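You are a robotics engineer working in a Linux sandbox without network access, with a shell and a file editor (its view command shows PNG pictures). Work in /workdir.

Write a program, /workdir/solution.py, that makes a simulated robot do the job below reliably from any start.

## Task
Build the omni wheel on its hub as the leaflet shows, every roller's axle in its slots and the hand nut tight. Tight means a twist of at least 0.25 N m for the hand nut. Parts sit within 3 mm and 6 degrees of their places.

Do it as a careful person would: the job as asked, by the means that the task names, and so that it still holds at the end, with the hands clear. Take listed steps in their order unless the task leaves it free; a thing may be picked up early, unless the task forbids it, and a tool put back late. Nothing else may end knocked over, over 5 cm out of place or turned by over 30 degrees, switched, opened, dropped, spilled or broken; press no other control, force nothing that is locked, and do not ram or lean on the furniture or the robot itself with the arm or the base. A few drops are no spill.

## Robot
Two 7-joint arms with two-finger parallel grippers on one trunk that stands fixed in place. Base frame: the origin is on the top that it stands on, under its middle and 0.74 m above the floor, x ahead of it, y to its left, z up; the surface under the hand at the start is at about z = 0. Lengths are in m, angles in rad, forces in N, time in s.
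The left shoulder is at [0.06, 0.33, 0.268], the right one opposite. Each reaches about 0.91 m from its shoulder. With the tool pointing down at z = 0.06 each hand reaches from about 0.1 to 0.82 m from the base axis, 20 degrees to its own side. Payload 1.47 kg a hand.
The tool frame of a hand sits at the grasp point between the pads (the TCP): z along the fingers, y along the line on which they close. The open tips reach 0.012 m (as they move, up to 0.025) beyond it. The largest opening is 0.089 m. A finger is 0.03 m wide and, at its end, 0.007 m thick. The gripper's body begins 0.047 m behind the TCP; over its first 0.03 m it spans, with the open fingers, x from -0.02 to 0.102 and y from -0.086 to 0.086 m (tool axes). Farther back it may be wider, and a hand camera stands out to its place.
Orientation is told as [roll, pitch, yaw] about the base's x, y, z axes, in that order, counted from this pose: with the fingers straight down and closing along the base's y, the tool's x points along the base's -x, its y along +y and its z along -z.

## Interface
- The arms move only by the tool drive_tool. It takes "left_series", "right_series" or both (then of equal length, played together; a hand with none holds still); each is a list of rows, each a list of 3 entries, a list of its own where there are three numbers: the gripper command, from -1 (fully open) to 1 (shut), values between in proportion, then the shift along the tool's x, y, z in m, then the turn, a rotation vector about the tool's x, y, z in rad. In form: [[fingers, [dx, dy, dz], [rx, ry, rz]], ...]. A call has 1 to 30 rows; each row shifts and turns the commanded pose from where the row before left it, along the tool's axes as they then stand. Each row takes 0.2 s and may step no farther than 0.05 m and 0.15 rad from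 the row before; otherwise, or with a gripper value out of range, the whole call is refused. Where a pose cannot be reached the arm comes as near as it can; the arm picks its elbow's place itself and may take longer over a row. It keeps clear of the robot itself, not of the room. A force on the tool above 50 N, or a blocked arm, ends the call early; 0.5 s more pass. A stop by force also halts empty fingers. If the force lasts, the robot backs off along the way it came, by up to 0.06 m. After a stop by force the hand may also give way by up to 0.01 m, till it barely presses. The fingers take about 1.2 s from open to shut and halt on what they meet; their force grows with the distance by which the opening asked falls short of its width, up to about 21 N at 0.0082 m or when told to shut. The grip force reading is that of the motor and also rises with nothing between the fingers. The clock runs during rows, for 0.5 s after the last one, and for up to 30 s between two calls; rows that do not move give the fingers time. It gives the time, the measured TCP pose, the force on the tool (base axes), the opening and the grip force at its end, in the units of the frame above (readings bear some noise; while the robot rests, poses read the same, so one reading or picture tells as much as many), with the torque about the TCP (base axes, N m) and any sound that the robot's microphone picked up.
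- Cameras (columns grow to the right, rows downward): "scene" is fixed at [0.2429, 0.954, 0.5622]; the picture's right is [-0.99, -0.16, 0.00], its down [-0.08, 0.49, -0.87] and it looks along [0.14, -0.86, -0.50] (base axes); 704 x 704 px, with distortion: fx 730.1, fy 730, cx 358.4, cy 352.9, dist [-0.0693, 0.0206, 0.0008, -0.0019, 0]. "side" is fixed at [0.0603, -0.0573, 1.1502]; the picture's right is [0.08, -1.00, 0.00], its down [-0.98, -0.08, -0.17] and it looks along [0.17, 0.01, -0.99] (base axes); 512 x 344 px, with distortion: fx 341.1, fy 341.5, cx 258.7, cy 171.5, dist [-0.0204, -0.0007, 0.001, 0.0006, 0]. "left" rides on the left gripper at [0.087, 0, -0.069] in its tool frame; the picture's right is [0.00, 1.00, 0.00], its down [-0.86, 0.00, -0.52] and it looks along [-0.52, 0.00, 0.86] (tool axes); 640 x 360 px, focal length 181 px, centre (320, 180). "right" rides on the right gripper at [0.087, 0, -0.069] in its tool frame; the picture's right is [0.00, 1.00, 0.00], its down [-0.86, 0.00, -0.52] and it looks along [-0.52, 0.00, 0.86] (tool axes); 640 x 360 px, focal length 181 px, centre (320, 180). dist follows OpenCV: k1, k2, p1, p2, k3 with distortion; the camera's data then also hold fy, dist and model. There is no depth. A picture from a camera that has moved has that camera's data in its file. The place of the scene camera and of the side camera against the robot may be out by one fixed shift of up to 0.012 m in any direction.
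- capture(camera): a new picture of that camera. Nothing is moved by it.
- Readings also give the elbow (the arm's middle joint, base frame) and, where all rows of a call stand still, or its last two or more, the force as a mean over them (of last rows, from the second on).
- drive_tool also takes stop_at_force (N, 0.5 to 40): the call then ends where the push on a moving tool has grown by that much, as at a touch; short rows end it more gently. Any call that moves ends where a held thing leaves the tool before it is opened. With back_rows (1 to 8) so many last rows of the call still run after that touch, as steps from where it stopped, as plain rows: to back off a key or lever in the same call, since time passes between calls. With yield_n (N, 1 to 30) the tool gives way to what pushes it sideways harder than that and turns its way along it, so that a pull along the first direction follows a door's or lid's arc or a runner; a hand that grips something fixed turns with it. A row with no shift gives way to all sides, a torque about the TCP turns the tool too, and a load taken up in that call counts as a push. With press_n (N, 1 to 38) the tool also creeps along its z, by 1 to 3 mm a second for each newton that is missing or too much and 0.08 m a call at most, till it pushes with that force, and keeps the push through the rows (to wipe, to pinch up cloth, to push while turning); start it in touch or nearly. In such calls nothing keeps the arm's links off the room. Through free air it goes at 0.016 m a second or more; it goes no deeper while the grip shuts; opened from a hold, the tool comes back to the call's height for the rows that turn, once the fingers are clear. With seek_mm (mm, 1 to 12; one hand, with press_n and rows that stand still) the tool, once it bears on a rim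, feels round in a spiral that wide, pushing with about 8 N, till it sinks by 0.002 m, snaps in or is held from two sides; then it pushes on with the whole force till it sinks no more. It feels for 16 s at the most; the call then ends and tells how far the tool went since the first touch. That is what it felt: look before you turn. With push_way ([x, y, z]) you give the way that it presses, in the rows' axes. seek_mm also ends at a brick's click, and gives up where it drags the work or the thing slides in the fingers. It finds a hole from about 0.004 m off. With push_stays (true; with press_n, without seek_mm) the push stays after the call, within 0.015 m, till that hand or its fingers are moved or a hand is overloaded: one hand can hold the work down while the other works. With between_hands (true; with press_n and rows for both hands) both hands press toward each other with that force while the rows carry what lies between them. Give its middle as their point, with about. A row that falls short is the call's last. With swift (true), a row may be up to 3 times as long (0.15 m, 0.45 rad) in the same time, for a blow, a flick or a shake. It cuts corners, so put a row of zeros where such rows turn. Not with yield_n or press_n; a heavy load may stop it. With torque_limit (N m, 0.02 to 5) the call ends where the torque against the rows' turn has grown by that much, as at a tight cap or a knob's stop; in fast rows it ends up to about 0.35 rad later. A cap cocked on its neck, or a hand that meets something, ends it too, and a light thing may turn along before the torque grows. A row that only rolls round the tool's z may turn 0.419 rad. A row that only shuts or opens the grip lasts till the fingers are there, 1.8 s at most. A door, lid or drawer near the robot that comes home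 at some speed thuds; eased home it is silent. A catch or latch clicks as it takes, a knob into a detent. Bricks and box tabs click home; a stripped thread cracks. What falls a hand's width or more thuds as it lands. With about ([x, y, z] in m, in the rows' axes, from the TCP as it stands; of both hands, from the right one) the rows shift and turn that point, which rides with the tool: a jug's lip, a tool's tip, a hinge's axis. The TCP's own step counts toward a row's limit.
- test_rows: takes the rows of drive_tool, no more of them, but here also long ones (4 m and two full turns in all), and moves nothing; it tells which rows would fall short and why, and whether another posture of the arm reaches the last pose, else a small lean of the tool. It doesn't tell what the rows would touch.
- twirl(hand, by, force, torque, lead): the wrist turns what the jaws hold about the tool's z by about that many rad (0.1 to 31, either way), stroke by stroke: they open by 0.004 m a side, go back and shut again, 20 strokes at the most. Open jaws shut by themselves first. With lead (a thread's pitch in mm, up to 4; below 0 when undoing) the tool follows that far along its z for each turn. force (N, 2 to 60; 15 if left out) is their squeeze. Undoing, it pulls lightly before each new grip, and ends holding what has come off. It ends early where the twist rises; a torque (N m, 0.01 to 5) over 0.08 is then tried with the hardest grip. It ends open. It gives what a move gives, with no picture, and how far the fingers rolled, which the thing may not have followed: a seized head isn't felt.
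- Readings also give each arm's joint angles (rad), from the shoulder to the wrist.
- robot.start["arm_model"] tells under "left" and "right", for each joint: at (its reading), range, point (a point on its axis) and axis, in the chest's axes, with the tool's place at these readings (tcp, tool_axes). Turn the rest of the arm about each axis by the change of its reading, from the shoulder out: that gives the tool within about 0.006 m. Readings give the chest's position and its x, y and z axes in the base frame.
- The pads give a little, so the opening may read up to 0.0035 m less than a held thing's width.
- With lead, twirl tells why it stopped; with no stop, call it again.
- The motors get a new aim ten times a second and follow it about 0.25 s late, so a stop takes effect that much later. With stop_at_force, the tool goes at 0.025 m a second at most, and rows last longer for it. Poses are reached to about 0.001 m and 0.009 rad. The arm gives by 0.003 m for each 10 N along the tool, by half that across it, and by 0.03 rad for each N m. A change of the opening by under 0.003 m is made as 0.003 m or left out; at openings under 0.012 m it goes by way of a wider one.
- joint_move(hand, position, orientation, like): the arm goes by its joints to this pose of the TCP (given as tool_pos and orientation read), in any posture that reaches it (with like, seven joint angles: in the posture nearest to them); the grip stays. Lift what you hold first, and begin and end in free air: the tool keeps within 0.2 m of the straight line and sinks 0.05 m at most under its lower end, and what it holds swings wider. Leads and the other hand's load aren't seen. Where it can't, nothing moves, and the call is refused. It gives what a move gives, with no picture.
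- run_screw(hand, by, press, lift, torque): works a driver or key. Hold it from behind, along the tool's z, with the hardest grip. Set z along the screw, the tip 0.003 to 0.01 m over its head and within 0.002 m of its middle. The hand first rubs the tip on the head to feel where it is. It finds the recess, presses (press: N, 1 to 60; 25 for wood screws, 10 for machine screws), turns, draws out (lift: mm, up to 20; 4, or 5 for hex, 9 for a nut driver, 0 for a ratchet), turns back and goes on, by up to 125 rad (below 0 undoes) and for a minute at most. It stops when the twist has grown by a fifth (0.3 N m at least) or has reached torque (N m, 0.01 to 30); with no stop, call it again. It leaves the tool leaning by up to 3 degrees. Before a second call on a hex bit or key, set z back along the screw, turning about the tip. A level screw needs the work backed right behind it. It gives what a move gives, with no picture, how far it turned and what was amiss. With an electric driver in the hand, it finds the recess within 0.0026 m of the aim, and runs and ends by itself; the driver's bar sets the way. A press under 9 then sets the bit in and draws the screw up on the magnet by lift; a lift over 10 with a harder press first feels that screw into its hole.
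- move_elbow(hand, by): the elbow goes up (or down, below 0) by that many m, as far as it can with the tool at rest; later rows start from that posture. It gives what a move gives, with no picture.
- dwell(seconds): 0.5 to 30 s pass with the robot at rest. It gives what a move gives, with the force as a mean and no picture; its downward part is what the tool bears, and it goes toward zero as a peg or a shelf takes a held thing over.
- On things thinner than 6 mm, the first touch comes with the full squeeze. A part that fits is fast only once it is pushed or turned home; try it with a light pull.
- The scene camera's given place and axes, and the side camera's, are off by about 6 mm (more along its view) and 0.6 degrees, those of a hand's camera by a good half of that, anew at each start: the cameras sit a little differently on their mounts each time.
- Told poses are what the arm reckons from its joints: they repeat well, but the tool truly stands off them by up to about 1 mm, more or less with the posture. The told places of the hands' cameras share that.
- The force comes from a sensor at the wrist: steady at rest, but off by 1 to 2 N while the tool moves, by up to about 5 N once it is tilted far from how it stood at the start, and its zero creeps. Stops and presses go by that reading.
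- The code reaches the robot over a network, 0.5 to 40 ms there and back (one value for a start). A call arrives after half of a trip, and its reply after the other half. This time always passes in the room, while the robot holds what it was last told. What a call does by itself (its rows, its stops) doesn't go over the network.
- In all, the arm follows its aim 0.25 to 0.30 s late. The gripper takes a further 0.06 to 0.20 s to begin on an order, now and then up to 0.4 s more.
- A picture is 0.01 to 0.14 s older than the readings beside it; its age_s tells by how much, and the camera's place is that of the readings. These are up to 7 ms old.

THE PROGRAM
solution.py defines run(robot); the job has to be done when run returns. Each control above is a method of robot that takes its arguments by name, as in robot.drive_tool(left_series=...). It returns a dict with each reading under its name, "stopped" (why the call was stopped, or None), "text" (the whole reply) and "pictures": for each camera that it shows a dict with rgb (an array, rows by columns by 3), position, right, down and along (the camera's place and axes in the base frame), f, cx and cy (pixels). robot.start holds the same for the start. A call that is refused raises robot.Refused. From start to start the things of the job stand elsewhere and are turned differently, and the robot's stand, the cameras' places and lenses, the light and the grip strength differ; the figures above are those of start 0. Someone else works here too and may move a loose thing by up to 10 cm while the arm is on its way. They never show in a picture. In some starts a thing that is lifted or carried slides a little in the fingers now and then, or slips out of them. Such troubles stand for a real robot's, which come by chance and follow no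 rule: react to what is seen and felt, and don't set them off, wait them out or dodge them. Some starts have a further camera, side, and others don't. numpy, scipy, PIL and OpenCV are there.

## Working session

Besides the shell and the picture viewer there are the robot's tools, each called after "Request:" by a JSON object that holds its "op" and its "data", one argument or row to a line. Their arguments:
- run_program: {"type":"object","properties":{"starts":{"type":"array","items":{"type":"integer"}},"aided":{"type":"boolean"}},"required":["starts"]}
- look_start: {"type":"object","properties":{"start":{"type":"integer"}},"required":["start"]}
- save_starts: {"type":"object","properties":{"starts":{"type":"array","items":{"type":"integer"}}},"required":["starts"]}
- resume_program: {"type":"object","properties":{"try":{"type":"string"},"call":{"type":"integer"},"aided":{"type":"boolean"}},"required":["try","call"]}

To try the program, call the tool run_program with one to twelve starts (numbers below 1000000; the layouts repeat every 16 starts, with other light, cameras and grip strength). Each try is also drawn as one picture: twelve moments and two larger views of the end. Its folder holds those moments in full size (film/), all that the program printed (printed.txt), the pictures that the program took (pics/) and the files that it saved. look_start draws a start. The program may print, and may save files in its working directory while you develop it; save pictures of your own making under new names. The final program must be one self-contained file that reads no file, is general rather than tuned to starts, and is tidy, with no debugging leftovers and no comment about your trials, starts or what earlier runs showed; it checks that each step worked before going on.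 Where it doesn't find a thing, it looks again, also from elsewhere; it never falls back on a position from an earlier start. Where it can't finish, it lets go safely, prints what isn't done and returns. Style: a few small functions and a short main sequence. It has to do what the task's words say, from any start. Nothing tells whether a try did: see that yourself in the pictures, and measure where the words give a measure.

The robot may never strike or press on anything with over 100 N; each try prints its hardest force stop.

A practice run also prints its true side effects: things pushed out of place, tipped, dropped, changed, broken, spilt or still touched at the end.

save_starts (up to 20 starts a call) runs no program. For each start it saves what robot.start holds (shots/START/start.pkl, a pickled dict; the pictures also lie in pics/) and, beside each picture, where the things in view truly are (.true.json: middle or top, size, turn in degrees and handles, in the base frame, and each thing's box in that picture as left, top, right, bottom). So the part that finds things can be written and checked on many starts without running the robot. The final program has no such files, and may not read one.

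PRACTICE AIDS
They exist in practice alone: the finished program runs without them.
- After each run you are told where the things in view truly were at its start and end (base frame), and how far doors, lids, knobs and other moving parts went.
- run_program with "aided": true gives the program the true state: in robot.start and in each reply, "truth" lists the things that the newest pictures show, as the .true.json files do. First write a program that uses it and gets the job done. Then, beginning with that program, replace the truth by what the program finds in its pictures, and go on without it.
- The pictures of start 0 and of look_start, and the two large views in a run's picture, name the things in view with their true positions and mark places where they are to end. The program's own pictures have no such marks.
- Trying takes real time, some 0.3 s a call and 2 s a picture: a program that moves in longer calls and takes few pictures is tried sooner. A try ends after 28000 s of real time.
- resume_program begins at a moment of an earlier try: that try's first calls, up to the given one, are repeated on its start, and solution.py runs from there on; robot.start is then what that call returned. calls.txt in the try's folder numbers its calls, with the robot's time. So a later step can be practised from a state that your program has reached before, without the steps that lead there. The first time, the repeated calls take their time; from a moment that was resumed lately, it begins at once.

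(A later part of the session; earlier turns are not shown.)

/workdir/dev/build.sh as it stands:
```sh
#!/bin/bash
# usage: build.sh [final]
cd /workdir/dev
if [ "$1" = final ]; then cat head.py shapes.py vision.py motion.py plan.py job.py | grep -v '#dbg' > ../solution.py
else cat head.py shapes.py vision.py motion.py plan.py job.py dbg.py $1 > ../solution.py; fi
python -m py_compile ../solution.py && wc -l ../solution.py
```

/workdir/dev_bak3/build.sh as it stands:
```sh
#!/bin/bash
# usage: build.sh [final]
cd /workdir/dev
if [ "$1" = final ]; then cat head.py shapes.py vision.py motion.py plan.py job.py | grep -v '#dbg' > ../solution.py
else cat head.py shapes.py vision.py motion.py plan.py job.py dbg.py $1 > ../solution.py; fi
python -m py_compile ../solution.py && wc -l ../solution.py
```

```bash
cd /workdir; cat dev/vision.py dev/dbg.py dev/resume.py dev/x1.py dev/lg dev/sheet.py
```

```text
# ---------------------------------------------------------------- seeing

TABLE = np.mgrid[0:0.52:0.01, -0.6:0.6:0.01, 0:1].reshape(3, 1, -1).transpose(1, 2, 0)


class View:
    """A picture of a hand's camera, with its colours taken against those of the table."""

    def __init__(self, picture, arm):
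        self.arm, self.tool = arm, arm.T
        self.raw, self.width = picture['rgb'], arm.width  #dbg
        self.told = pose(picture['position'], np.array([picture[k] for k in ('right', 'down', 'along')]).T)
        self.f, self.centre = picture['f'], np.array([picture['cx'], picture['cy']]) - 0.5
        rgb = cv2.GaussianBlur(picture['rgb'].astype(np.float32), (0, 0), 0.6) + 4
        self.free = np.pad(np.ones(np.subtract(rgb.shape[:2], 6), np.float32), 3)
        for b, side in product(hand_boxes(arm.width)[:-1], (1, -1)):
            self.hide(carry(arm.T, list(product(b[:2], side * b[2:4], b[4:]))))
        uv = self.project(TABLE)
        self.rgb = rgb / np.median(sample(rgb, uv)[sample(self.free, uv) > 0.99], axis=0)
        log = np.log(self.rgb)
        self.tones = np.dstack([log.mean(axis=2), log[..., 0] - log[..., 1], log[..., 1] - log[..., 2]])

    @property
    def T(self):
        return self.told @ self.arm.mount

    def project(self, points):
        q = carry(inv(self.T), points)
        return np.where(q[..., 2:] > 1e-3, q[..., :2] / np.maximum(q[..., 2:], 1e-3) * self.f + self.centre, -1e3)

    def hide(self, points, sparing=None):
        """Takes what these points cover out of the picture, unless they cover the place to be spared."""
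        uv = self.project(points[carry(inv(self.T), points)[:, 2] > 0.005])
        if len(uv) > 2:
            hull = cv2.convexHull(np.round(uv).astype(np.int32))
            if sparing is None or cv2.pointPolygonTest(hull, tuple(self.project(sparing)), True) < -3:
                cv2.fillConvexPoly(self.free, hull, 0)
                cv2.polylines(self.free, [hull], True, 0, 4)

    def shows(self, colour):
        low, high = np.float32(colour)
        within = np.minimum(self.tones - low, high - self.tones) / np.float32([0.15, 0.08, 0.1])
        return np.clip(within.min(axis=2) + 0.5, 0, 1)


def sample(image, uv, mode=cv2.INTER_LINEAR):
    return cv2.remap(image, uv.astype(np.float32), None, mode)


def worth(view, points):
    """How much a view tells about these places: near, steep views tell most."""
    ray = view.T[:3, 3] - points
    return sample(view.free, view.project(points)) * ray[..., 2] ** 4 / norm(ray, axis=2) ** 6


def from_above(views, colours, grid):
    """For each colour, the share of the views that show it at the grid's points."""
    shares, total = 0.0, 0.01
    for view in views:
        uv, weight = view.project(grid), worth(view, grid)
        shares = shares + weight * np.array([sample(view.shows(colour), uv) for colour in colours])
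        total = total + weight
    return np.float32(shares / total)


def match(kind, yaw, own, wood, step):
    """For each cell, how well the footprint there is filled with the kind's colour and set off from the table."""
    n = int(norm(kind.footprint, axis=1).max() / step) + 8
    corners = kind.footprint @ turn([0, 0, yaw])[:2, :2].T / step + n
    inside = cv2.fillPoly(np.zeros((2 * n + 1,) * 2, np.uint8), [np.int32(corners[:, ::-1] * 16)], 1, shift=4)
    band = abs(cv2.distanceTransform(1 - inside, cv2.DIST_L2, 5) - 3.1) < 2
    mean = lambda image, area: cv2.filter2D(image, -1, np.float32(area / area.sum()), borderType=cv2.BORDER_CONSTANT)
    return mean(own, inside) - mean(own - 0.15 * wood, band)


def candidates(kind, views, known=(), centre=(0.33, 0.0), half=(0.34, 0.7), step=0.002):
    """Scores and poses, best first, at which the kind may lie, off the known things."""
    corner = np.subtract(centre, half)
    x, y = np.mgrid[0:2 * half[0]:step, 0:2 * half[1]:step] + corner[:, None, None]
    own, wood = from_above(views, (kind.colour, WOOD), np.dstack([x, y, np.full_like(x, kind.level)]))
    yaws = np.arange(-0.2, 0.2, 0.02) if kind is LEAFLET else np.arange(0, kind.period or 0.1, pi / 24)
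    scores = [match(kind, yaw, own, wood, step) for yaw in yaws]
    best, which = np.max(scores, axis=0), np.argmax(scores, axis=0)
    for thing in known:
        cells = np.int32((thing.points()[:, :2] - corner) / step)
        cv2.fillConvexPoly(best, cv2.convexHull(cells[:, ::-1].copy()), 0)
    peaks = np.argwhere((best >= cv2.dilate(best, np.ones((11, 11)))) & (best > 0.28))
    found = [(best[i, j], flat(x[i, j], y[i, j], kind.rest, yaws[which[i, j]])) for i, j in peaks]
    return sorted(found, key=lambda pair: -pair[0])


def outline(kind, T, view):
    """Points of the thing that make edges in the picture, and the edges' outward normals there."""
    if kind is ROLLER:
        P = carry(T, BARREL)
        uv = view.project(P)
        hull = cv2.convexHull(uv.astype(np.float32), returnPoints=False)[:, 0]
        if len(hull) < 3:
            return P[:1], np.array([[1.0, 0.0]])
        points, ahead = resample(np.c_[uv, P][np.r_[hull, hull[0]]], 80, 2)
        return points[:, 2:], ahead[:, ::-1] * (1, -1)
    P = carry(T, kind.rim[:, :3])
    foot = P - kind.rim[:, 6:] * T[:3, 2]
    uv = view.project(P)
    ahead = view.project(P + 1e-4 * kind.rim[:, 3:6] @ T[:3, :3].T) - uv
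    n = ahead[:, ::-1] * (-1, 1) / np.maximum(norm(ahead, axis=1), 1e-9)[:, None]
    wall = np.sum((view.project(foot) - uv) * n, axis=1)
    distinct = (wall < 0.7) | (wall > 3) & (kind is not NUT)
    return np.vstack([P[distinct], foot[wall > 3]]), np.vstack([n[distinct], n[wall > 3]])


def measure(kind, T, view, span):
    """How many pixels the nearest edge lies outside each point of the outline, and how clear that edge is."""
    P, n = outline(kind, T, view)
    uv = view.project(P)
    steps = np.arange(-span - 0.75, span + 0.76, 0.25)
    across = uv[:, None] + steps[:, None] * n[:, None]
    profile = sample(view.rgb, across, cv2.INTER_CUBIC)
    change = profile[:, :-4] - profile[:, 4:]
    slope = change @ kind.tint if kind.tint else 0.6 * norm(change, axis=2)
    peaks = slope[:, 1:-1] * (slope[:, 1:-1] >= np.maximum(slope[:, :-2], slope[:, 2:]))
    k = np.argmax(peaks * np.exp(-0.5 * (steps[3:-3] / span) ** 2), axis=1)
    rows = np.arange(len(k))
    a, b, c = (slope[rows, k + j] for j in range(3))
    offset = steps[3:-3][k] + 0.125 * (a - c) / np.minimum(a - 2 * b + c, -1e-6)
    seen = (sample(view.free, uv[None])[0] > 0.99) | (kind is FINGERS)
    return P[seen], n[seen], offset[seen], np.clip(peaks[rows, k] / 0.06 - 0.25, 0, 1)[seen]


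def misfits(kind, T, frame, view, span):
    """For each edge point its offset, its clarity, and how it moves with the frame and with the camera."""
    P, n, offset, clarity = measure(kind, T, view, span)
    q = carry(inv(view.T), P)
    g = view.f / q[:, 2:] * np.c_[n, -np.sum(n * q[:, :2], axis=1) / q[:, 2]]
    h = g @ view.T[:3, :3].T @ frame[:3, :3] * (kind is not FINGERS)
    return np.c_[offset, clarity, h, np.cross(carry(inv(frame), P), h), -g, -np.cross(q, g)]


def fit(kind, T, views, slack, axes=None, spans=(5, 3, 2, 1.5, 1.5), calibrating=False):
    """Lays the outline on the pictures' edges. Gives the pose and the share of the outline that has an edge.

    The slack tells how far the thing may be shifted along and turned about its own axes, or the given ones.
    When calibrating, the camera's place on its hand is corrected as well, with the help of the open fingers."""
    prior, moved = np.diag(1 / np.square(np.r_[slack, np.full(6, 0.003 * calibrating)] + 1e-9)), np.zeros(12)
    for span in spans:
        frame = T if axes is None else pose(T[:3, 3], axes[:3, :3])
        rows = [misfits(kind, T, frame, view, span) for view in views]
        rows += [misfits(FINGERS, view.tool, frame, view, span) for view in views if calibrating]
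        rows, step = np.vstack(rows), np.zeros(12)
        if len(rows) < 12:
            return T, 0.0
        offset, clarity, J = rows[:, 0], rows[:, 1], rows[:, 2:]
        for _ in range(6):
            weighted = J.T * 4 * clarity / (1 + ((offset - J @ step) / (0.3 * span)) ** 2)
            step = np.linalg.solve(weighted @ J + prior, weighted @ offset - prior @ moved)
        moved += step
        T = frame @ twist(step[:6]) @ inv(frame) @ T
        views[0].arm.mount = views[0].arm.mount @ twist(step[6:])
    return T, np.mean(clarity * (abs(offset - J @ step) < 0.8))


def support(kind, T, view):
    """The share of the outline that has an edge in this view, give or take the camera's error."""
    return fit(kind, T, [view], (0.0005, 0.0005, 0.0005, 0, 0, 0), spans=(2, 1.5))[1]


def refine(kind, T, views):
    """Fits a thing that lies about at T in the views that show it best."""
    views = sorted(views, key=lambda view: -worth(view, T[None, None, :3, 3])[0, 0])[:4]
    roll, margin = (0.0, 0.05) if kind is ROLLER else (0.1, 0.15)
    slid, lifted = (fit(kind, T, views, (0.006, 0.006, *freedom, 0.3), spin(z=heading(T)))
                    for freedom in ((0, 0, 0), (0.005, roll, 0.12)))
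    return lifted if lifted[1] > slid[1] + margin and lifted[0][2, 3] > kind.rest - 0.0015 else slid


def find(kind, views, known=(), count=1, **region):
    """The clearest things of this kind, as many as count at the most."""
    rated, things = [], []
    for score, T in candidates(kind, views, known, **region)[:count + 4]:
        fits = [refine(kind, T @ spin(z=yaw), views) for yaw in {0, kind.period / 2} if kind not in (LEAFLET, BALL)]
        T, share = max(fits, key=lambda pair: pair[1], default=(T, 1.0))
        rated.append((score * share, Thing(kind, T)))
    for rating, thing in sorted(rated, key=lambda pair: -pair[0]):
        if rating > 0.27 and all(apart(thing.T, other.T) > 0.02 for other in things):
            things.append(thing)
    note('find', kind.name, [(round(float(r), 2), mm(t.T)) for r, t in sorted(rated, key=lambda pair: -pair[0])[:count + 1]])  #dbg
    return things[:count]


import os, time, pickle
np.set_printoptions(suppress=True, precision=2, linewidth=220)
_shown = [0]
def note(*a): print(*[(round(float(x), 4) if isinstance(x, (float, np.floating)) else x) for x in a], flush=True)
def mm(T): return '(%.1f %.1f %.1f y%.0f)' % (*(T[:3, 3] * 1000), np.degrees(heading(T)))
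def show(view, things, tag, k=3, half=110):
    im = (255 * (view.raw[..., ::-1] / 255.) ** .7).astype(np.uint8); im[view.free < .5] = (im[view.free < .5] * .8 + [0, 30, 0]).astype(np.uint8)
    UV = [view.project(outline(kd, T, view)[0]) for kd, T in things]
    if things[0][0] in (ROLLER, WASHER, NUT): k, half = 5, 66
    m = np.clip(np.median(np.vstack(UV), 0).astype(int), 0, [640, 360])
    im = cv2.copyMakeBorder(im, 400, 400, 400, 400, 0)[m[1] + 400 - half:m[1] + 400 + half, m[0] + 400 - half:m[0] + 400 + half]
    im = cv2.resize(im, None, fx=k, fy=k, interpolation=cv2.INTER_CUBIC)
    for uv, c in zip(UV, [(0, 0, 255), (0, 255, 255), (255, 0, 255), (255, 255, 0)] * 5):
        for q in (uv - m + half + .5) * k - .5:
            if abs(q).max() < 5000: cv2.circle(im, tuple((q * 16).astype(int)), 18, c, -1, cv2.LINE_AA, 4)
    _shown[0] += 1; name = f'{_shown[0]:03d}_{tag}'
    cv2.putText(im, name, (5, 20), 0, .7, (255, 255, 255), 2); os.makedirs('ov', exist_ok=True); cv2.imwrite(f'ov/{name}.jpg', im)
    pickle.dump(dict(rgb=view.raw, told=view.told, f=view.f, centre=view.centre, tool=view.tool, width=view.width, mount=view.arm.mount, things=[(kd.name, T) for kd, T in things]), open(f'ov/{name}.pkl', 'wb'))
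_run = run
def run(robot):
    import sys, io, contextlib
    class Tee(io.StringIO):
        def write(self, s): open('log.txt', 'a').write(s); return super().write(s)
    out = Tee()
    try:
        with contextlib.redirect_stdout(out): _run(robot)
    finally:
        for l in out.getvalue().splitlines():
            if l.split(' ')[0] not in ('test', 'find', 'again', 'grasp', 'in', 'spider', 'lowered', 'sought', 'check', 'PLAN', 'calib', 'stopped', 'twirl'): print(l[:150])
def restore(robot, run, kinds, loose):
    import re
    bench = Bench(robot)
    for l in run.strip().splitlines():
        arm = bench.arms[l.split()[1] == 'right']
        x, y = [float(v) / 1000 for v in re.search(r'\((\S+) (\S+)', l).groups()]
        arm.hub = flat(x, y); arm.mount = twist(np.array(re.search(r'\[(.*)\]', l)[1].split(), float) / 1000)
    hub = bench.arms[0].hub
    bench.fixed = [Thing(HUB, hub)]
    for kind in ORDER[:kinds]:
        bench.built.append(Thing(kind, bench.seats(kind, bench.arms[0])[0][1]))
    bench.loose = [Thing(k, flat(x, y, k.rest, np.radians(a))) for k, x, y, a in loose]
    bench.active = max(bench.arms, key=lambda a: apart(a.T, a.home))
    for a in bench.arms:
        if a is not bench.active: a.aim = a.home if apart(a.T, a.home) < .005 else a.aim
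        a.grip = command(a.width)
    return bench
def restore(robot, run, kinds, loose):
    import re
    bench = Bench(robot)
    for l in run.strip().splitlines():
        arm = bench.arms[l.split()[1] == 'right']
        x, y = [float(v) / 1000 for v in re.search(r'\((\S+) (\S+)', l).groups()]
        arm.hub = flat(x, y); arm.mount = twist(np.array(re.search(r'\[(.*)\]', l)[1].split(), float) / 1000)
    hub = bench.arms[0].hub
    bench.fixed = [Thing(HUB, hub)]
    for kind in ORDER[:kinds]:
        bench.built.append(Thing(kind, bench.seats(kind, bench.arms[0])[0][1]))
    bench.loose = [Thing(k, flat(x, y, k.rest, np.radians(a))) for k, x, y, a in loose]
    bench.active = max(bench.arms, key=lambda a: apart(a.T, a.home))
    for a in bench.arms:
        if a is not bench.active: a.aim = a.home if apart(a.T, a.home) < .005 else a.aim
        a.grip = command(a.width)
    return bench
def _run(robot):
    bench = restore(robot, '''calib left (295.4 49.8 0.0 y-0) [ 3.03  0.22 -4.91 -0.42  0.65  2.24] 0.863
calib right (297.4 49.8 -0.0 y0) [ 0.59 -0.02  3.64 -3.72  1.52  0.58] 0.8069''', 12, [(NUT, .505, -.0644, 36)])
    try: bench.advance(NUT)
    except Mishap as m: print(m)
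    bench.use(None)
#!/bin/bash
grep -v '^test\|^find\|force on the tool changed' /workdir/runs/$1/log.txt | sed 's/  */ /g; s/\[ /[/g' | cut -c1-${4:-150} | sed -n ${2:-1},${3:-999}p
import sys, glob, cv2, numpy as np
exec(open('/workdir/dev/an.py').read())
d=sys.argv[1]; pat=sys.argv[2] if len(sys.argv)>2 else '*'; lo=int(sys.argv[3]) if len(sys.argv)>3 else 0; hi=int(sys.argv[4]) if len(sys.argv)>4 else 999
fs=[f for f in sorted(glob.glob(f'/workdir/runs/{d}/ov/*_{pat}.jpg')) if lo<=int(f.split('/')[-1][:3])<=hi][:20]
n=3 if len(fs)<=6 else 4 if len(fs)<=12 else 5
im=tile([cv2.imread(f) for f in fs],n); s=min(1,1800/im.shape[1]); cv2.imwrite('/workdir/v/a.png',cv2.resize(im,None,fx=s,fy=s,interpolation=cv2.INTER_AREA))
```

View /workdir/start0/pics/000_scene.png

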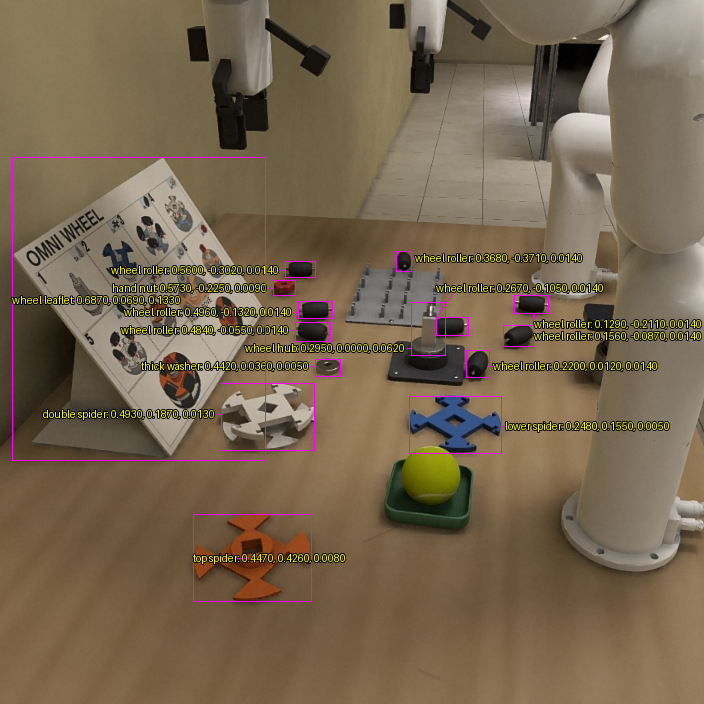

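```bash
cd /workdir; dev/build.sh; ls runs | tail -12
```

```text
1065 ../solution.py
016_start0
017_start0
017_start10
018_start0
018_start10
019_start0
019_start10
019_start3
019_start5
020_start5
021_start5
022_start5
```

Request:
{"op": "run_program", "data": {
  "starts": [0,1,2,3,4,5,6,7]
}}

```text
start 0: the program ran to its end; ended at 1206 s after 914 calls; force stops 0; side effects: none; picture: runs/023_start0/film.png
truly, at the start (base frame, m): lower spider middle [0.248, 0.155, 0.005], turned -129.0 degrees; double spider middle [0.493, 0.187, 0.013], turned -102.0 degrees; top spider middle [0.447, 0.426, 0.008], turned 20.0 degrees; wheel roller middle [0.368, -0.371, 0.014], turned 8.0 degrees; wheel roller middle [0.56, -0.302, 0.014], turned -79.0 degrees; wheel roller middle [0.156, -0.087, 0.014], turned -47.0 degrees; wheel roller middle [0.22, 0.012, 0.014], turned -13.0 degrees; wheel roller middle [0.267, -0.105, 0.014], turned 104.0 degrees; wheel roller middle [0.496, -0.132, 0.014], turned 104.0 degrees; wheel roller middle [0.129, -0.211, 0.014], turned -94.0 degrees; wheel roller middle [0.484, -0.055, 0.014], turned -101.0 degrees; thick washer middle [0.442, 0.036, 0.005], turned 97.0 degrees; hand nut middle [0.573, -0.225, 0.009], turned 71.0 degrees; wheel leaflet middle [0.687, 0.069, 0.133], turned -91.0 degrees; wheel hub middle [0.295, 0.0, 0.062], turned -90.0 degrees
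truly, at the end (base frame, m): lower spider middle [0.295, 0.0, 0.04], turned 179.0 degrees; double spider middle [0.295, 0.0, 0.058], turned -91.0 degrees; top spider middle [0.295, 0.0, 0.078], turned -91.0 degrees; wheel roller middle [0.262, -0.032, 0.068], turned -136.0 degrees; wheel roller middle [0.249, 0.001, 0.042], turned 179.0 degrees; wheel roller middle [0.328, -0.033, 0.068], turned 134.0 degrees; wheel roller middle [0.342, -0.001, 0.042], turned 180.0 degrees; wheel roller middle [0.296, 0.047, 0.042], turned -91.0 degrees; wheel roller middle [0.263, 0.034, 0.068], turned -46.0 degrees; wheel roller middle [0.329, 0.033, 0.068], turned -136.0 degrees; wheel roller middle [0.295, -0.047, 0.042], turned 89.0 degrees; thick washer middle [0.295, 0.0, 0.09], turned 39.0 degrees; hand nut middle [0.295, 0.0, 0.104], turned -69.0 degrees; tennis ball middle [0.27, 0.31, 0.037], turned 88.0 degrees; small green dish middle [0.27, 0.31, 0.01], turned -92.0 degrees
roller: stopped in row 8 (left hand): the held thing left the tool; the commanded pose is now the measured one
top spider: stopped in row 6 (left hand): the held thing left the tool; the commanded pose is now the measured one
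hand nut: it fell off the stud
hand nut: it was not found
hand nut: it was not found
hand nut: it was not found
hand nut: it was not found
hand nut: it was not found
hand nut: it was not found
hand nut: it was not found
hand nut: it was not found
hand nut: it was not found
Not finished: the hand nut could not be fitted. Left to fit: hand nut

start 1: the program ran to its end; ended at 757 s after 512 calls; force stops 0; side effects: none; picture: runs/023_start1/film.png
truly, at the start (base frame, m): lower spider middle [0.137, -0.046, 0.005], turned 56.0 degrees; double spider middle [0.435, -0.002, 0.013], turned -55.0 degrees; top spider middle [0.398, 0.209, 0.008], turned -32.0 degrees; wheel roller middle [0.211, -0.264, 0.014], turned 49.0 degrees; wheel roller middle [0.19, -0.346, 0.014], turned 21.0 degrees; wheel roller middle [0.322, -0.614, 0.014], turned -32.0 degrees; wheel roller middle [0.476, -0.454, 0.014], turned -1.0 degrees; wheel roller middle [0.379, -0.258, 0.016], turned -163.0 degrees; wheel roller middle [0.532, -0.381, 0.014], turned 7.0 degrees; wheel roller middle [0.209, -0.18, 0.014], turned 168.0 degrees; wheel roller middle [0.305, -0.33, 0.018], turned -118.0 degrees; thick washer middle [0.541, -0.256, 0.005], turned -179.0 degrees; hand nut middle [0.449, -0.208, 0.009], turned 116.0 degrees; wheel hub middle [0.295, -0.15, 0.062], turned -90.0 degrees; wheel leaflet middle [0.7, -0.11, 0.133], turned -91.0 degrees; tennis ball middle [0.178, 0.149, 0.037], turned 63.0 degrees
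truly, at the end (base frame, m): lower spider middle [0.295, -0.15, 0.04], turned -179.0 degrees; double spider middle [0.295, -0.15, 0.058], turned 1.0 degrees; top spider middle [0.295, -0.15, 0.078], turned -89.0 degrees; wheel roller middle [0.327, -0.116, 0.068], turned 47.0 degrees; wheel roller middle [0.329, -0.182, 0.068], turned -44.0 degrees; wheel roller middle [0.296, -0.197, 0.042], turned -88.0 degrees; wheel roller middle [0.261, -0.117, 0.068], turned 136.0 degrees; wheel roller middle [0.263, -0.183, 0.068], turned 47.0 degrees; wheel roller middle [0.247, -0.151, 0.042], turned -179.0 degrees; wheel roller middle [0.342, -0.148, 0.042], turned -178.0 degrees; wheel roller middle [0.294, -0.103, 0.042], turned 92.0 degrees; thick washer middle [0.295, -0.15, 0.09], turned -101.0 degrees; hand nut middle [0.295, -0.15, 0.104], turned -74.0 degrees
swing refused (280.0 580.0 280.0 y-31) [ 0.33  0.85  0.28  1.75  0.   -0.    0.  ]
lower spider: the fingers missed it
The wheel is built.

start 2: the program ran to its end; ended at 811 s after 539 calls; force stops 0; side effects: none; picture: runs/023_start2/film.png
truly, at the start (base frame, m): lower spider middle [0.128, 0.158, 0.005], turned 141.0 degrees; double spider middle [0.414, 0.159, 0.013], turned -99.0 degrees; top spider middle [0.439, 0.414, 0.008], turned -99.0 degrees; wheel roller middle [0.195, -0.11, 0.014], turned 55.0 degrees; wheel roller middle [0.114, -0.229, 0.014], turned 125.0 degrees; wheel roller middle [0.543, -0.255, 0.014], turned -99.0 degrees; wheel roller middle [0.4, -0.283, 0.018], turned 171.0 degrees; wheel roller middle [0.239, -0.037, 0.014], turned 120.0 degrees; wheel roller middle [0.246, -0.379, 0.014], turned -122.0 degrees; wheel roller middle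 [0.561, -0.052, 0.014], turned -157.0 degrees; wheel roller middle [0.352, -0.02, 0.014], turned -82.0 degrees; thick washer middle [0.42, 0.034, 0.005], turned 166.0 degrees; hand nut middle [0.551, 0.199, 0.009], turned -36.0 degrees; wheel hub middle [0.295, 0.05, 0.062], turned -90.0 degrees; tennis ball middle [0.289, 0.367, 0.037], turned 112.0 degrees; small green dish middle [0.289, 0.367, 0.01], turned -68.0 degrees
truly, at the end (base frame, m): lower spider middle [0.295, 0.05, 0.04], turned 92.0 degrees; double spider middle [0.295, 0.05, 0.058], turned -179.0 degrees; top spider middle [0.295, 0.05, 0.078], turned -179.0 degrees; wheel roller middle [0.248, 0.049, 0.042], turned -178.0 degrees; wheel roller middle [0.329, 0.018, 0.068], turned -44.0 degrees; wheel roller middle [0.328, 0.084, 0.068], turned -134.0 degrees; wheel roller middle [0.342, 0.051, 0.042], turned -179.0 degrees; wheel roller middle [0.263, 0.016, 0.068], turned 46.0 degrees; wheel roller middle [0.261, 0.083, 0.068], turned 136.0 degrees; wheel roller middle [0.296, 0.003, 0.042], turned 91.0 degrees; wheel roller middle [0.294, 0.097, 0.042], turned 92.0 degrees; thick washer middle [0.295, 0.049, 0.09], turned -158.0 degrees; hand nut middle [0.295, 0.05, 0.104], turned -76.0 degrees; tennis ball middle [0.289, 0.367, 0.037], turned 112.0 degrees; small green dish middle [0.289, 0.367, 0.01], turned -68.0 degrees
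swing refused (127.8 157.7 190.0 y-129) [ 0.49  1.43  0.19  0.54  0.    0.   -0.  ]
lower spider: right hand out of reach, approached as far as the arm can
swing refused (127.8 157.5 190.0 y-39) [ 0.49  1.43  0.19  5.25  0.    0.   -0.  ]
lower spider: right hand out of reach, approached as far as the arm can
The wheel is built.

start 3: the program ran to its end; ended at 724 s after 489 calls; force stops 0; side effects: none; picture: runs/023_start3/film.png
truly, at the start (base frame, m): lower spider middle [0.284, 0.453, 0.005], turned -78.0 degrees; double spider middle [0.435, 0.358, 0.013], turned -7.0 degrees; top spider middle [0.48, 0.563, 0.008], turned -4.0 degrees; wheel roller middle [0.237, -0.15, 0.014], turned 64.0 degrees; wheel roller middle [0.132, 0.078, 0.014], turned 34.0 degrees; wheel roller middle [0.144, 0.212, 0.014], turned -137.0 degrees; wheel roller middle [0.541, 0.076, 0.014], turned -36.0 degrees; wheel roller middle [0.165, 0.324, 0.014], turned 6.0 degrees; wheel roller middle [0.432, 0.239, 0.014], turned 34.0 degrees; wheel roller middle [0.311, 0.151, 0.014], turned 109.0 degrees; wheel roller middle [0.545, -0.027, 0.014], turned -5.0 degrees; thick washer middle [0.523, 0.238, 0.005], turned 83.0 degrees; hand nut middle [0.215, 0.129, 0.009], turned 108.0 degrees; wheel hub middle [0.295, 0.25, 0.062], turned -90.0 degrees; tennis ball middle [0.13, 0.523, 0.037], turned 126.0 degrees; small green dish middle [0.13, 0.523, 0.01], turned -54.0 degrees
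truly, at the end (base frame, m): lower spider middle [0.295, 0.25, 0.04], turned -88.0 degrees; double spider middle [0.295, 0.25, 0.058], turned -89.0 degrees; top spider middle [0.295, 0.25, 0.078], turned 1.0 degrees; wheel roller middle [0.329, 0.218, 0.068], turned -44.0 degrees; wheel roller middle [0.327, 0.284, 0.068], turned 46.0 degrees; wheel roller middle [0.261, 0.282, 0.068], turned 136.0 degrees; wheel roller middle [0.248, 0.249, 0.042], turned 2.0 degrees; wheel roller middle [0.262, 0.216, 0.068], turned -134.0 degrees; wheel roller middle [0.341, 0.251, 0.042], turned 1.0 degrees; wheel roller middle [0.296, 0.203, 0.042], turned 92.0 degrees; wheel roller middle [0.293, 0.297, 0.042], turned 91.0 degrees; thick washer middle [0.295, 0.251, 0.09], turned 68.0 degrees; hand nut middle [0.295, 0.25, 0.104], turned 40.0 degrees; tennis ball middle [0.13, 0.523, 0.037], turned 126.0 degrees; small green dish middle [0.13, 0.523, 0.01], turned -54.0 degrees; wheel hub middle [0.295, 0.25, 0.062], turned -88.0 degrees
washer: stopped in row 6 (left hand): the held thing left the tool; the commanded pose is now the measured one
The wheel is built.

start 4: the program ran to its end; ended at 27 s after 24 calls; force stops 0; side effects: none; picture: runs/023_start4/film.png
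truly, at the start (base frame, m): lower spider middle [0.182, 0.184, 0.005], turned -142.0 degrees; double spider middle [0.383, 0.226, 0.013], turned -20.0 degrees; top spider middle [0.371, 0.491, 0.008], turned -145.0 degrees; wheel roller middle [0.061, 0.094, 0.014], turned 31.0 degrees; wheel roller middle [0.357, -0.272, 0.022], turned 116.0 degrees; wheel roller middle [0.369, -0.06, 0.016], turned -3.0 degrees; wheel roller middle [0.197, -0.274, 0.014], turned 63.0 degrees; wheel roller middle [0.496, -0.294, 0.014], turned 51.0 degrees; wheel roller middle [0.321, -0.046, 0.014], turned -129.0 degrees; wheel roller middle [0.071, -0.076, 0.014], turned 73.0 degrees; wheel roller middle [0.368, 0.073, 0.014], turned -161.0 degrees; thick washer middle [0.116, 0.017, 0.005], turned 91.0 degrees; hand nut middle [0.453, 0.01, 0.009], turned 26.0 degrees; wheel hub middle [0.245, 0.05, 0.062], turned -90.0 degrees; wheel leaflet middle [0.631, 0.061, 0.133], turned -89.0 degrees; tennis ball middle [0.188, 0.378, 0.037], turned 66.0 degrees
truly, at the end (base frame, m): lower spider middle [0.182, 0.184, 0.005], turned -142.0 degrees; double spider middle [0.383, 0.226, 0.013], turned -20.0 degrees; top spider middle [0.371, 0.491, 0.008], turned -145.0 degrees; wheel roller middle [0.061, 0.094, 0.014], turned 31.0 degrees; wheel roller middle [0.357, -0.272, 0.022], turned 116.0 degrees; wheel roller middle [0.369, -0.06, 0.016], turned -3.0 degrees; wheel roller middle [0.197, -0.274, 0.014], turned 63.0 degrees; wheel roller middle [0.496, -0.294, 0.014], turned 51.0 degrees; wheel roller middle [0.321, -0.046, 0.014], turned -129.0 degrees; wheel roller middle [0.071, -0.076, 0.014], turned 73.0 degrees; wheel roller middle [0.368, 0.073, 0.014], turned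 -161.0 degrees; thick washer middle [0.116, 0.017, 0.005], turned 91.0 degrees; hand nut middle [0.453, 0.01, 0.009], turned 26.0 degrees; tennis ball middle [0.188, 0.378, 0.037], turned 66.0 degrees; small green dish middle [0.188, 0.378, 0.01], turned -114.0 degrees
Not finished: the hub was not found. Left to fit: lower spider, roller, roller, roller, roller, double spider, roller, roller, roller, roller, top spi

start 5: the program ran to its end; ended at 757 s after 518 calls; force stops 0; side effects: none; picture: runs/023_start5/film.png
truly, at the start (base frame, m): lower spider middle [0.213, 0.176, 0.005], turned 145.0 degrees; double spider middle [0.445, 0.164, 0.013], turned -175.0 degrees; top spider middle [0.433, 0.332, 0.008], turned 144.0 degrees; wheel roller middle [0.396, 0.051, 0.014], turned 173.0 degrees; wheel roller middle [0.461, -0.177, 0.015], turned -90.0 degrees; wheel roller middle [0.28, -0.377, 0.014], turned -166.0 degrees; wheel roller middle [0.177, -0.268, 0.014], turned -172.0 degrees; wheel roller middle [0.466, 0.048, 0.014], turned -139.0 degrees; wheel roller middle [0.464, -0.365, 0.014], turned -60.0 degrees; wheel roller middle [0.198, -0.06, 0.014], turned -136.0 degrees; wheel roller middle [0.363, -0.183, 0.018], turned 174.0 degrees; thick washer middle [0.502, -0.258, 0.005], turned 121.0 degrees; hand nut middle [0.505, -0.065, 0.009], turned -23.0 degrees; wheel hub middle [0.295, 0.05, 0.062], turned -90.0 degrees; wheel leaflet middle [0.678, 0.065, 0.133], turned -91.0 degrees; tennis ball middle [0.255, 0.336, 0.037], turned 93.0 degrees
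truly, at the end (base frame, m): lower spider middle [0.295, 0.05, 0.04], turned 1.0 degrees; double spider middle [0.295, 0.05, 0.058], turned -179.0 degrees; top spider middle [0.295, 0.05, 0.078], turned 91.0 degrees; wheel roller middle [0.342, 0.052, 0.042], turned -179.0 degrees; wheel roller middle [0.329, 0.018, 0.068], turned -44.0 degrees; wheel roller middle [0.261, 0.083, 0.068], turned -44.0 degrees; wheel roller middle [0.327, 0.084, 0.068], turned -134.0 degrees; wheel roller middle [0.248, 0.049, 0.042], turned 2.0 degrees; wheel roller middle [0.296, 0.003, 0.042], turned -89.0 degrees; wheel roller middle [0.262, 0.016, 0.068], turned 46.0 degrees; thick washer middle [0.295, 0.05, 0.09], turned -135.0 degrees; hand nut middle [0.295, 0.05, 0.104], turned -18.0 degrees; tennis ball middle [0.255, 0.336, 0.037], turned 93.0 degrees; small green dish middle [0.255, 0.336, 0.01], turned -87.0 degrees
hand nut: stopped in row 15 (right hand): the held thing left the tool; the commanded pose is now the measured one
The wheel is built.

start 6: the program ran to its end; ended at 27 s after 24 calls; force stops 0; side effects: none; picture: runs/023_start6/film.png
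truly, at the start (base frame, m): lower spider middle [0.059, 0.147, 0.005], turned 43.0 degrees; double spider middle [0.411, 0.277, 0.013], turned -165.0 degrees; top spider middle [0.372, 0.509, 0.008], turned 164.0 degrees; wheel roller middle [0.175, -0.034, 0.014], turned -6.0 degrees; wheel roller middle [0.467, 0.133, 0.014], turned -153.0 degrees; wheel roller middle [0.303, -0.134, 0.018], turned 77.0 degrees; wheel roller middle [0.263, -0.267, 0.015], turned -32.0 degrees; wheel roller middle [0.447, -0.121, 0.014], turned 71.0 degrees; wheel roller middle [0.357, 0.039, 0.014], turned 138.0 degrees; wheel roller middle [0.488, -0.013, 0.014], turned -37.0 degrees; wheel roller middle [0.152, 0.031, 0.014], turned -96.0 degrees; thick washer middle [0.357, 0.162, 0.005], turned -7.0 degrees; hand nut middle [0.254, 0.019, 0.009], turned -61.0 degrees; wheel hub middle [0.245, 0.1, 0.062], turned -90.0 degrees; wheel leaflet middle [0.648, 0.142, 0.133], turned -86.0 degrees
truly, at the end (base frame, m): lower spider middle [0.059, 0.147, 0.005], turned 43.0 degrees; double spider middle [0.411, 0.277, 0.013], turned -165.0 degrees; top spider middle [0.372, 0.509, 0.008], turned 164.0 degrees; wheel roller middle [0.175, -0.034, 0.014], turned -6.0 degrees; wheel roller middle [0.467, 0.133, 0.014], turned -153.0 degrees; wheel roller middle [0.303, -0.134, 0.018], turned 77.0 degrees; wheel roller middle [0.263, -0.267, 0.015], turned -32.0 degrees; wheel roller middle [0.447, -0.121, 0.014], turned 71.0 degrees; wheel roller middle [0.357, 0.039, 0.014], turned 138.0 degrees; wheel roller middle [0.488, -0.013, 0.014], turned -37.0 degrees; wheel roller middle [0.152, 0.031, 0.014], turned -96.0 degrees; thick washer middle [0.357, 0.162, 0.005], turned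 -7.0 degrees; hand nut middle [0.254, 0.019, 0.009], turned -61.0 degrees; tennis ball middle [0.128, 0.444, 0.037], turned 82.0 degrees; small green dish middle [0.128, 0.444, 0.01], turned -98.0 degrees
Not finished: the hub was not found. Left to fit: lower spider, roller, roller, roller, roller, double spider, roller, roller, roller, roller, top spi

start 7: the program ran to its end; ended at 707 s after 544 calls; force stops 0; side effects: none; picture: runs/023_start7/film.png
truly, at the start (base frame, m): lower spider middle [0.222, 0.222, 0.005], turned 69.0 degrees; double spider middle [0.383, 0.219, 0.013], turned -84.0 degrees; top spider middle [0.523, 0.445, 0.008], turned 70.0 degrees; wheel roller middle [0.405, -0.306, 0.017], turned -166.0 degrees; wheel roller middle [0.151, 0.002, 0.014], turned -45.0 degrees; wheel roller middle [0.179, -0.244, 0.014], turned 129.0 degrees; wheel roller middle [0.537, -0.118, 0.014], turned -94.0 degrees; wheel roller middle [0.426, 0.052, 0.014], turned -25.0 degrees; wheel roller middle [0.145, -0.154, 0.014], turned 172.0 degrees; wheel roller middle [0.562, -0.302, 0.014], turned 48.0 degrees; wheel roller middle [0.418, -0.371, 0.014], turned -76.0 degrees; thick washer middle [0.559, -0.219, 0.005], turned 6.0 degrees; hand nut middle [0.499, 0.027, 0.009], turned 86.0 degrees; wheel hub middle [0.295, 0.05, 0.062], turned -90.0 degrees; wheel leaflet middle [0.69, 0.088, 0.133], turned -91.0 degrees
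truly, at the end (base frame, m): lower spider middle [0.295, 0.05, 0.04], turned -89.0 degrees; double spider middle [0.295, 0.05, 0.058], turned -89.0 degrees; top spider middle [0.295, 0.05, 0.078], turned 1.0 degrees; wheel roller middle [0.328, 0.085, 0.068], turned 47.0 degrees; wheel roller middle [0.342, 0.051, 0.042], turned 2.0 degrees; wheel roller middle [0.263, 0.017, 0.068], turned -134.0 degrees; wheel roller middle [0.294, 0.097, 0.042], turned -89.0 degrees; wheel roller middle [0.261, 0.083, 0.068], turned 137.0 degrees; wheel roller middle [0.329, 0.018, 0.068], turned 136.0 degrees; wheel roller middle [0.297, 0.003, 0.042], turned -89.0 degrees; wheel roller middle [0.248, 0.049, 0.042], turned -179.0 degrees; thick washer middle [0.295, 0.05, 0.09], turned 96.0 degrees; hand nut middle [0.295, 0.05, 0.104], turned -78.0 degrees; tennis ball middle [0.231, 0.388, 0.037], turned 97.0 degrees; small green dish middle [0.231, 0.388, 0.01], turned -83.0 degrees
The wheel is built.
```

```bash
cd /workdir; grep -n 'PLAN hand nut' -A14 runs/023_start0/log.txt | grep -v '^.*-test\|-find' | cut -c1-260 | head -30; ls runs/023_start4 runs/023_start4/pics; cat runs/023_start4/log.txt | cut -c1-200
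```

```text
192:PLAN hand nut right 2.9 (573.9 -225.3 0.0 y10) [ 0.    0.   -0.03  0.    0.   -1.05] 0.035 0.049 seat (295.4 0.1 95.2 y-120) [ 0.52  0.2   0.03  5.25 -0.    0.    0.  ] [ 0.41  0.95  0.12  2.   -0.    0.    0.  ] 623.0
194-again (573.7 -224.7 0.0 y11) [ 0.    0.64  0.    0.   -0.    2.42] 1.0
195-again (573.5 -224.8 0.0 y11) [-0.28 -0.06 -0.   -0.    0.    2.25] 0.9097
196-grasp 0.0349 0.0339 (573.9 -224.6 28.9 y-109) [0.43 0.16 0.42]
197-in hand [0.12 0.   9.4 ] [ 26.87 -18.32  13.52] 0.93 0.0339
198-stopped stopped in row 5 (right hand): the force on the tool changed by as much as was asked; the commanded pose now l (295.7 -0.5 140.3 y120) [0.9, -0.6, 0.1] 0.0339
199-lowered 6.8975 [-0.17 -0.03 -6.9   2.    4.   -0.28]
200-twirl 12 None 12.008 (295.2 -0.1 137.1 y-28) 0.0512 761.6
201-check (296.1 -0.3 100.3 y91) 0.7969
202-twirl 12 None 12.008 (294.8 0.4 135.9 y18) 0.0512 814.5
203-check (296.0 0.2 97.0 y138) 0.7121
204-twirl 12 the grip shut on nothing 7.069 (295.6 0.3 137.2 y-27) 0.0 855.0
205-check (296.5 0.3 96.2 y113) 0.6885
206-hand nut: it fell off the stud
runs/023_start4:
calls.txt
film
film.png
log.txt
pics
printed.txt
solution.py

runs/023_start4/pics:
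000_left.json
000_left.png
000_right.json
000_right.png
000_scene.json
000_scene.png
000_side.json
000_side.png
013_left.json
013_left.png
018_left.json
018_left.png
024_left.json
024_left.png
Not finished: the hub was not found. Left to fit: lower spider, roller, roller, roller, roller, double spider, roller, roller, roller, roller, top spider, washer, hand nut
```

```bash
cd /workdir; for s in 1 2 3 5 7; do echo == $s; grep -A12 'PLAN hand nut' runs/023_start$s/log.txt | grep -v '^test\|^find\|^again' | sed 's/  */ /g' | cut -c1-200; done; cat dev/off.py
```

```text
== 1
PLAN hand nut right 2.4 (448.0 -207.2 0.0 y56) [ 0. 0. -0.03 0. 0. -1.05] 0.035 0.049 seat (294.7 -149.4 95.2 y-120) [ 0.41 0.31 0.03 4.56 0. -0. 0. ] [ 0.3 0.66 0.12 1.7 -0. 0. 0. ] 592.0
grasp 0.0349 0.0341 (448.4 -207.6 28.3 y-65) [-0.2 -0.32 -0.18]
in hand [0.21 0. 1.17] [-3.43 -7.49 -3.78] 0.93 0.0341
stopped stopped in row 4 (right hand): the force on the tool changed by as much as was asked; the commanded pose now l (294.6 -150.5 130.4 y120) [0.8, -1.5, 0.5] 0.0341
lowered 7.0017 [-1.13 -0.49 -7. 4.01 -0.01 4.38]
twirl 12 None 12.008 (294.5 -150.3 127.2 y-28) 0.0508 656.0
check (294.9 -149.6 99.2 y92) 0.8303
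twirl 12 None 12.008 (295.3 -150.3 125.1 y5) 0.0512 710.0
check (295.3 -149.8 96.4 y125) 0.8456
twirl 12 the twist at the wrist rose to the torque asked for 7.016 (294.8 -149.5 123.9 y-13) 0.0512 750.3
== 2
PLAN hand nut left 2.4 (550.2 199.7 -0.0 y24) [ 0. 0. -0.03 0. 0. -1.05] 0.035 0.049 seat (295.1 50.9 95.2 y0) [ 0.51 -0.26 0.03 1.73 0. 0. -0. ] [ 0.36 -0.87 0.12 1.92 -0. 0. 0. ] 639.2
grasp 0.0349 0.0339 (550.2 199.5 28.7 y-96) [-0.37 0.07 0.22]
in hand [-0.37 0. -0.02] [23.49 3.96 0.93] 0.85 0.0339
stopped stopped in row 4 (left hand): the force on the tool changed by as much as was asked; the commanded pose now li (295.3 50.8 130.4 y-120) [0.4, 0.4, 0.5] 0.0339
lowered 6.7011 [-0.1 -0.11 -6.7 -0.01 1.01 -2.26]
twirl 12 None 12.008 (295.1 49.9 127.0 y-88) 0.0508 710.7
check (294.9 51.4 98.6 y31) 0.9303
twirl 12 None 12.008 (295.2 49.9 125.3 y-55) 0.0508 765.7
check (295.2 50.0 96.7 y65) 0.786
twirl 12 the twist at the wrist rose to the torque asked for 7.103 (294.9 49.9 123.7 y-76) 0.0513 805.7
== 3
PLAN hand nut left 2.5 (214.9 129.9 0.0 y48) [ 0. 0. -0.03 0. 0. -1.05] 0.035 0.049 seat (293.6 250.5 95.2 y-0) [ 0.25 -0.91 0.03 2.79 -0. 0. 0. ] [ 0.25 -0.33 0.12 1.37 0. 0. -0. ] 552.7
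grasp 0.0349 0.034 (214.2 130.0 28.8 y-72) [0.17 0.16 0.32]
in hand [0.08 0. 0.38] [ 39.42 -10.18 9.35] 0.92 0.034
stopped stopped in row 5 (left hand): the force on the tool changed by as much as was asked; the commanded pose now li (294.5 251.1 130.8 y-120) [0.8, -0.2, -0.8] 0.034
lowered 6.8005 [-0.86 -0.57 -6.8 2.01 2.99 -2.15]
twirl 12 None 12.008 (294.1 250.0 129.2 y-88) 0.0511 623.3
check (293.7 249.9 99.1 y32) 0.9119
twirl 12 None 12.008 (294.4 249.6 125.8 y-56) 0.0511 678.3
check (294.5 249.3 97.1 y64) 0.688
twirl 12 the twist at the wrist rose to the torque asked for 6.999 (294.1 250.1 124.7 y-80) 0.0511 718.2
check (294.0 249.2 95.4 y40) 0.723
== 5
PLAN hand nut right 2.4 (504.5 -64.9 0.0 y38) [ 0. 0. -0.03 0. 0. -1.05] 0.035 0.049 seat (294.8 49.7 95.2 y-120) [ 0.52 0.54 0.03 5.11 -0. 0. 0. ] [ 0.45 1.02 0.12 2.06 -0. -0. 0. ] 520.5
grasp 0.0349 0.0341 (505.6 -64.2 28.9 y-83) [0.46 0.22 0.42]
stopped stopped in row 15 (right hand): the held thing left the tool; the commanded pose is now the measured one (417.8 -0.1 160.0 y5) [0.4, 0.6, 0.5] 0.0
hand nut: stopped in row 15 (right hand): the held thing left the tool; the commanded pose is now the measured one
PLAN hand nut left 2.4 (434.4 -9.2 -0.0 y49) [ 0. 0. -0.03 0. 0. -1.05] 0.035 0.049 seat (295.4 49.7 95.2 y0) [ 0.51 -0.74 0.03 2.64 0. -0. 0. ] [ 0.37 -0.87 0.12 1.92 -0. 0. 0. ] 580.8
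grasp 0.0349 0.0341 (434.9 -9.1 28.6 y-70) [-0.09 0.32 0.12]
in hand [0.02 0. 0.68] [22.15 -4.09 6.14] 0.98 0.0341
stopped stopped in row 5 (left hand): the force on the tool changed by as much as was asked; the commanded pose now li (295.4 49.7 130.6 y-120) [-0.1, -0.1, 1.0] 0.0341
lowered 6.8001 [ 0.22 0.06 -6.8 4.01 -2. 2.15]
twirl 12 None 12.008 (295.4 49.9 129.2 y-88) 0.0509 655.0
check (294.9 49.5 99.4 y32) 0.9415
twirl 12 None 12.008 (295.7 49.6 124.2 y-56) 0.0509 709.8
check (295.5 49.5 96.5 y64) 0.7904
twirl 12 the twist at the wrist rose to the torque asked for 7.086 (295.3 49.8 123.2 y-78) 0.0511 750.0
== 7
PLAN hand nut right 2.4 (497.9 27.6 0.0 y26) [ 0. 0. -0.03 0. 0. -1.05] 0.035 0.049 seat (294.2 50.3 95.2 y-120) [ 0.57 0.68 0.03 5.47 0. 0. -0. ] [ 0.45 1.02 0.12 2.06 -0. 0. 0. ] 539.5
grasp 0.0349 0.0339 (497.9 27.3 28.5 y-93) [0.07 0.19 0.02]
in hand [-0.18 0. 1.21] [ 7.58 -22.92 5.78] 0.8 0.0339
stopped stopped in row 4 (right hand): the force on the tool changed by as much as was asked; the commanded pose now l (293.9 50.2 130.7 y120) [0.1, -0.8, 0.3] 0.0339
lowered 7.0998 [-0.16 -0.25 -7.1 2. -0. 1.85]
twirl 12 None 12.008 (294.3 50.4 127.3 y-28) 0.0512 606.0
check (294.4 50.2 99.3 y92) 0.8668
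twirl 12 None 12.008 (294.0 50.3 125.5 y5) 0.0509 659.4
check (294.7 50.4 96.8 y125) 0.9786
twirl 12 the twist at the wrist rose to the torque asked for 7.156 (294.2 50.6 123.8 y-18) 0.0512 699.4
import pickle, glob, time
for f in ('head','shapes','vision'): exec(open(f'/workdir/dev/{f}.py').read())
exec(open('/workdir/dev/an.py').read())
np.set_printoptions(suppress=True, precision=2, linewidth=200)
class Stub: pass
def load(s):
    S, tr = pickle.load(open(glob.glob(f'/workdir/runs/0*_start{s}/shots.pkl')[0], 'rb'))
    arms = {k: Stub() for k in ('left', 'right')}; V = []
    for k, a in arms.items(): a.mount = np.eye(4); a.side = k; a.width=.0888
    for tag, side, T, pic, j in S:
        arms[side].T = T; v = View(pic, arms[side]); v.tag = tag; v.raw = pic['rgb']; V.append(v)
    u = {}
    for t in tr: u[t['name'], round(t['centre'][0], 2) if 'roller' in t['name'] else 0, round(t['centre'][1], 2) if 'roller' in t['name'] else 0] = t
    return arms, V, list(u.values())
def draw(view, things, k=3, centre=None, half=80):
    im=gam(view.raw[...,::-1]).copy(); im[view.free<.5]=(im[view.free<.5]*.7+[0,50,0]).astype(np.uint8)
    UV=[view.project(outline(kd,T,view)[0]) for kd,T in things]
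    m=(np.vstack(UV).mean(0) if centre is None else np.array(centre)).astype(int); m=np.clip(m,0,[640,360])
    im=cv2.copyMakeBorder(im,400,400,400,400,0)[m[1]+400-half:m[1]+400+half,m[0]+400-half:m[0]+400+half]
    im=cv2.resize(im,None,fx=k,fy=k,interpolation=cv2.INTER_CUBIC)
    for uv,c in zip(UV,[(0,0,255),(0,255,255),(255,0,255),(255,255,0)]*5):
        for q in (uv-m+half+.5)*k-.5:
            if abs(q).max()<5000: cv2.circle(im,tuple((q*16).astype(int)),16,c,-1,cv2.LINE_AA,4)
    return im
def calib(arms,V,verbose=False,spans=(8,6,4,3,2,1.5,1.5)):
    c=candidates(HUB,[v for v in V if v.tag=='survey']); T=c[0][1]
    for a in arms.values():
        a.hub,sc=fit(HUB,T,[v for v in V if v.arm is a and v.tag=='hub'],(.01,.01,0,0,0,.1),None,spans,True)
        if verbose: print(' ',a.side,[round(x[0],2) for x in c[:3]],a.hub[:2,3]*1000,round(wrap(heading(a.hub),pi/2)*1000,1),untwist(a.mount)*1000,round(sc,2))
NAMES={'lower spider':LOWER,'double spider':DOUBLE,'top spider':TOP,'wheel roller':ROLLER,'thick washer':WASHER,'hand nut':NUT,'tennis ball':BALL}
KINDS={k.name:k for k in (HUB,LOWER,DOUBLE,TOP,ROLLER,WASHER,NUT)}
def ov(run,n):
    d=pickle.load(open(glob.glob(f'/workdir/runs/{run}/ov/{n:03d}_*.pkl')[0],'rb'))
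    a=Stub(); a.mount=d['mount']; a.T=d['tool']; a.width=d['width']; t=d['told']
    v=View(dict(rgb=d['rgb'],position=t[:3,3],right=t[:3,0],down=t[:3,1],along=t[:3,2],f=d['f'],cx=d['centre'][0]+.5,cy=d['centre'][1]+.5),a)
    return v,[(KINDS[k],T) for k,T in d['things']]
def note(*a): pass
def mm(T): return '(%.1f %.1f %.1f y%.0f)' % (*(T[:3, 3] * 1000), np.degrees(heading(T)))
def draw2(view, kind, T, k=5, half=108, span=2, gray=False):
    im=gam(view.raw[...,::-1]).copy()
    if gray: im=np.repeat(np.clip((view.rgb@kind.tint)*150+100,0,255).astype(np.uint8)[...,None],3,2)
    P,n,off,cl=measure(kind,T,view,span); uv=view.project(P)
    m=np.clip(((uv.min(0)+uv.max(0))/2).astype(int),0,[640,360])
    im=cv2.copyMakeBorder(im,400,400,400,400,0)[m[1]+400-half:m[1]+400+half,m[0]+400-half:m[0]+400+half]
    im=cv2.resize(im,None,fx=k,fy=k,interpolation=cv2.INTER_CUBIC)
    f=lambda q:tuple((((q-m+half+.5)*k-.5)*16).astype(int))
    for q,nn,o,c in zip(uv,n,off,cl):
        col=(0,0,255) if c>.5 else (255,0,255) if c>0 else (0,0,0)
        cv2.circle(im,f(q),24,col,-1,cv2.LINE_AA,4)
        if c>0: cv2.line(im,f(q),f(q+nn*o*4),(0,255,255),1,cv2.LINE_AA,4)
    return im
def pics(run, mounts, width=.072):
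    import json
    arms={k:Stub() for k in ('left','right')}; V={}
    M0=pose([.087,0,-.069],np.array([[0,1,0],[-.857,0,-.515],[-.515,0,.857]]).T)
    for k,a in arms.items(): a.mount=twist(np.array(mounts[k])/1000); a.width=width; a.side=k
    for f in sorted(glob.glob(f'/workdir/runs/{run}/pics/*_left.json')+glob.glob(f'/workdir/runs/{run}/pics/*_right.json')):
        d=json.load(open(f)); a=arms[f.split('_')[-1][:-5]]; d['rgb']=cv2.imread(f[:-4]+'png')[...,::-1]
        a.T=pose(d['position'],np.array([d[k] for k in ('right','down','along')]).T)@inv(M0)
        v=View(d,a); v.raw=d['rgb']; V[int(f.split('/')[-1].split('_')[0])]=v
    return V
def mounts(run):
    import re
    return {l.split()[1]:[float(x) for x in re.search(r'\[(.*)\]',l)[1].split()] for l in open(f'/workdir/runs/{run}/printed.txt') if l.startswith('calib')}
```

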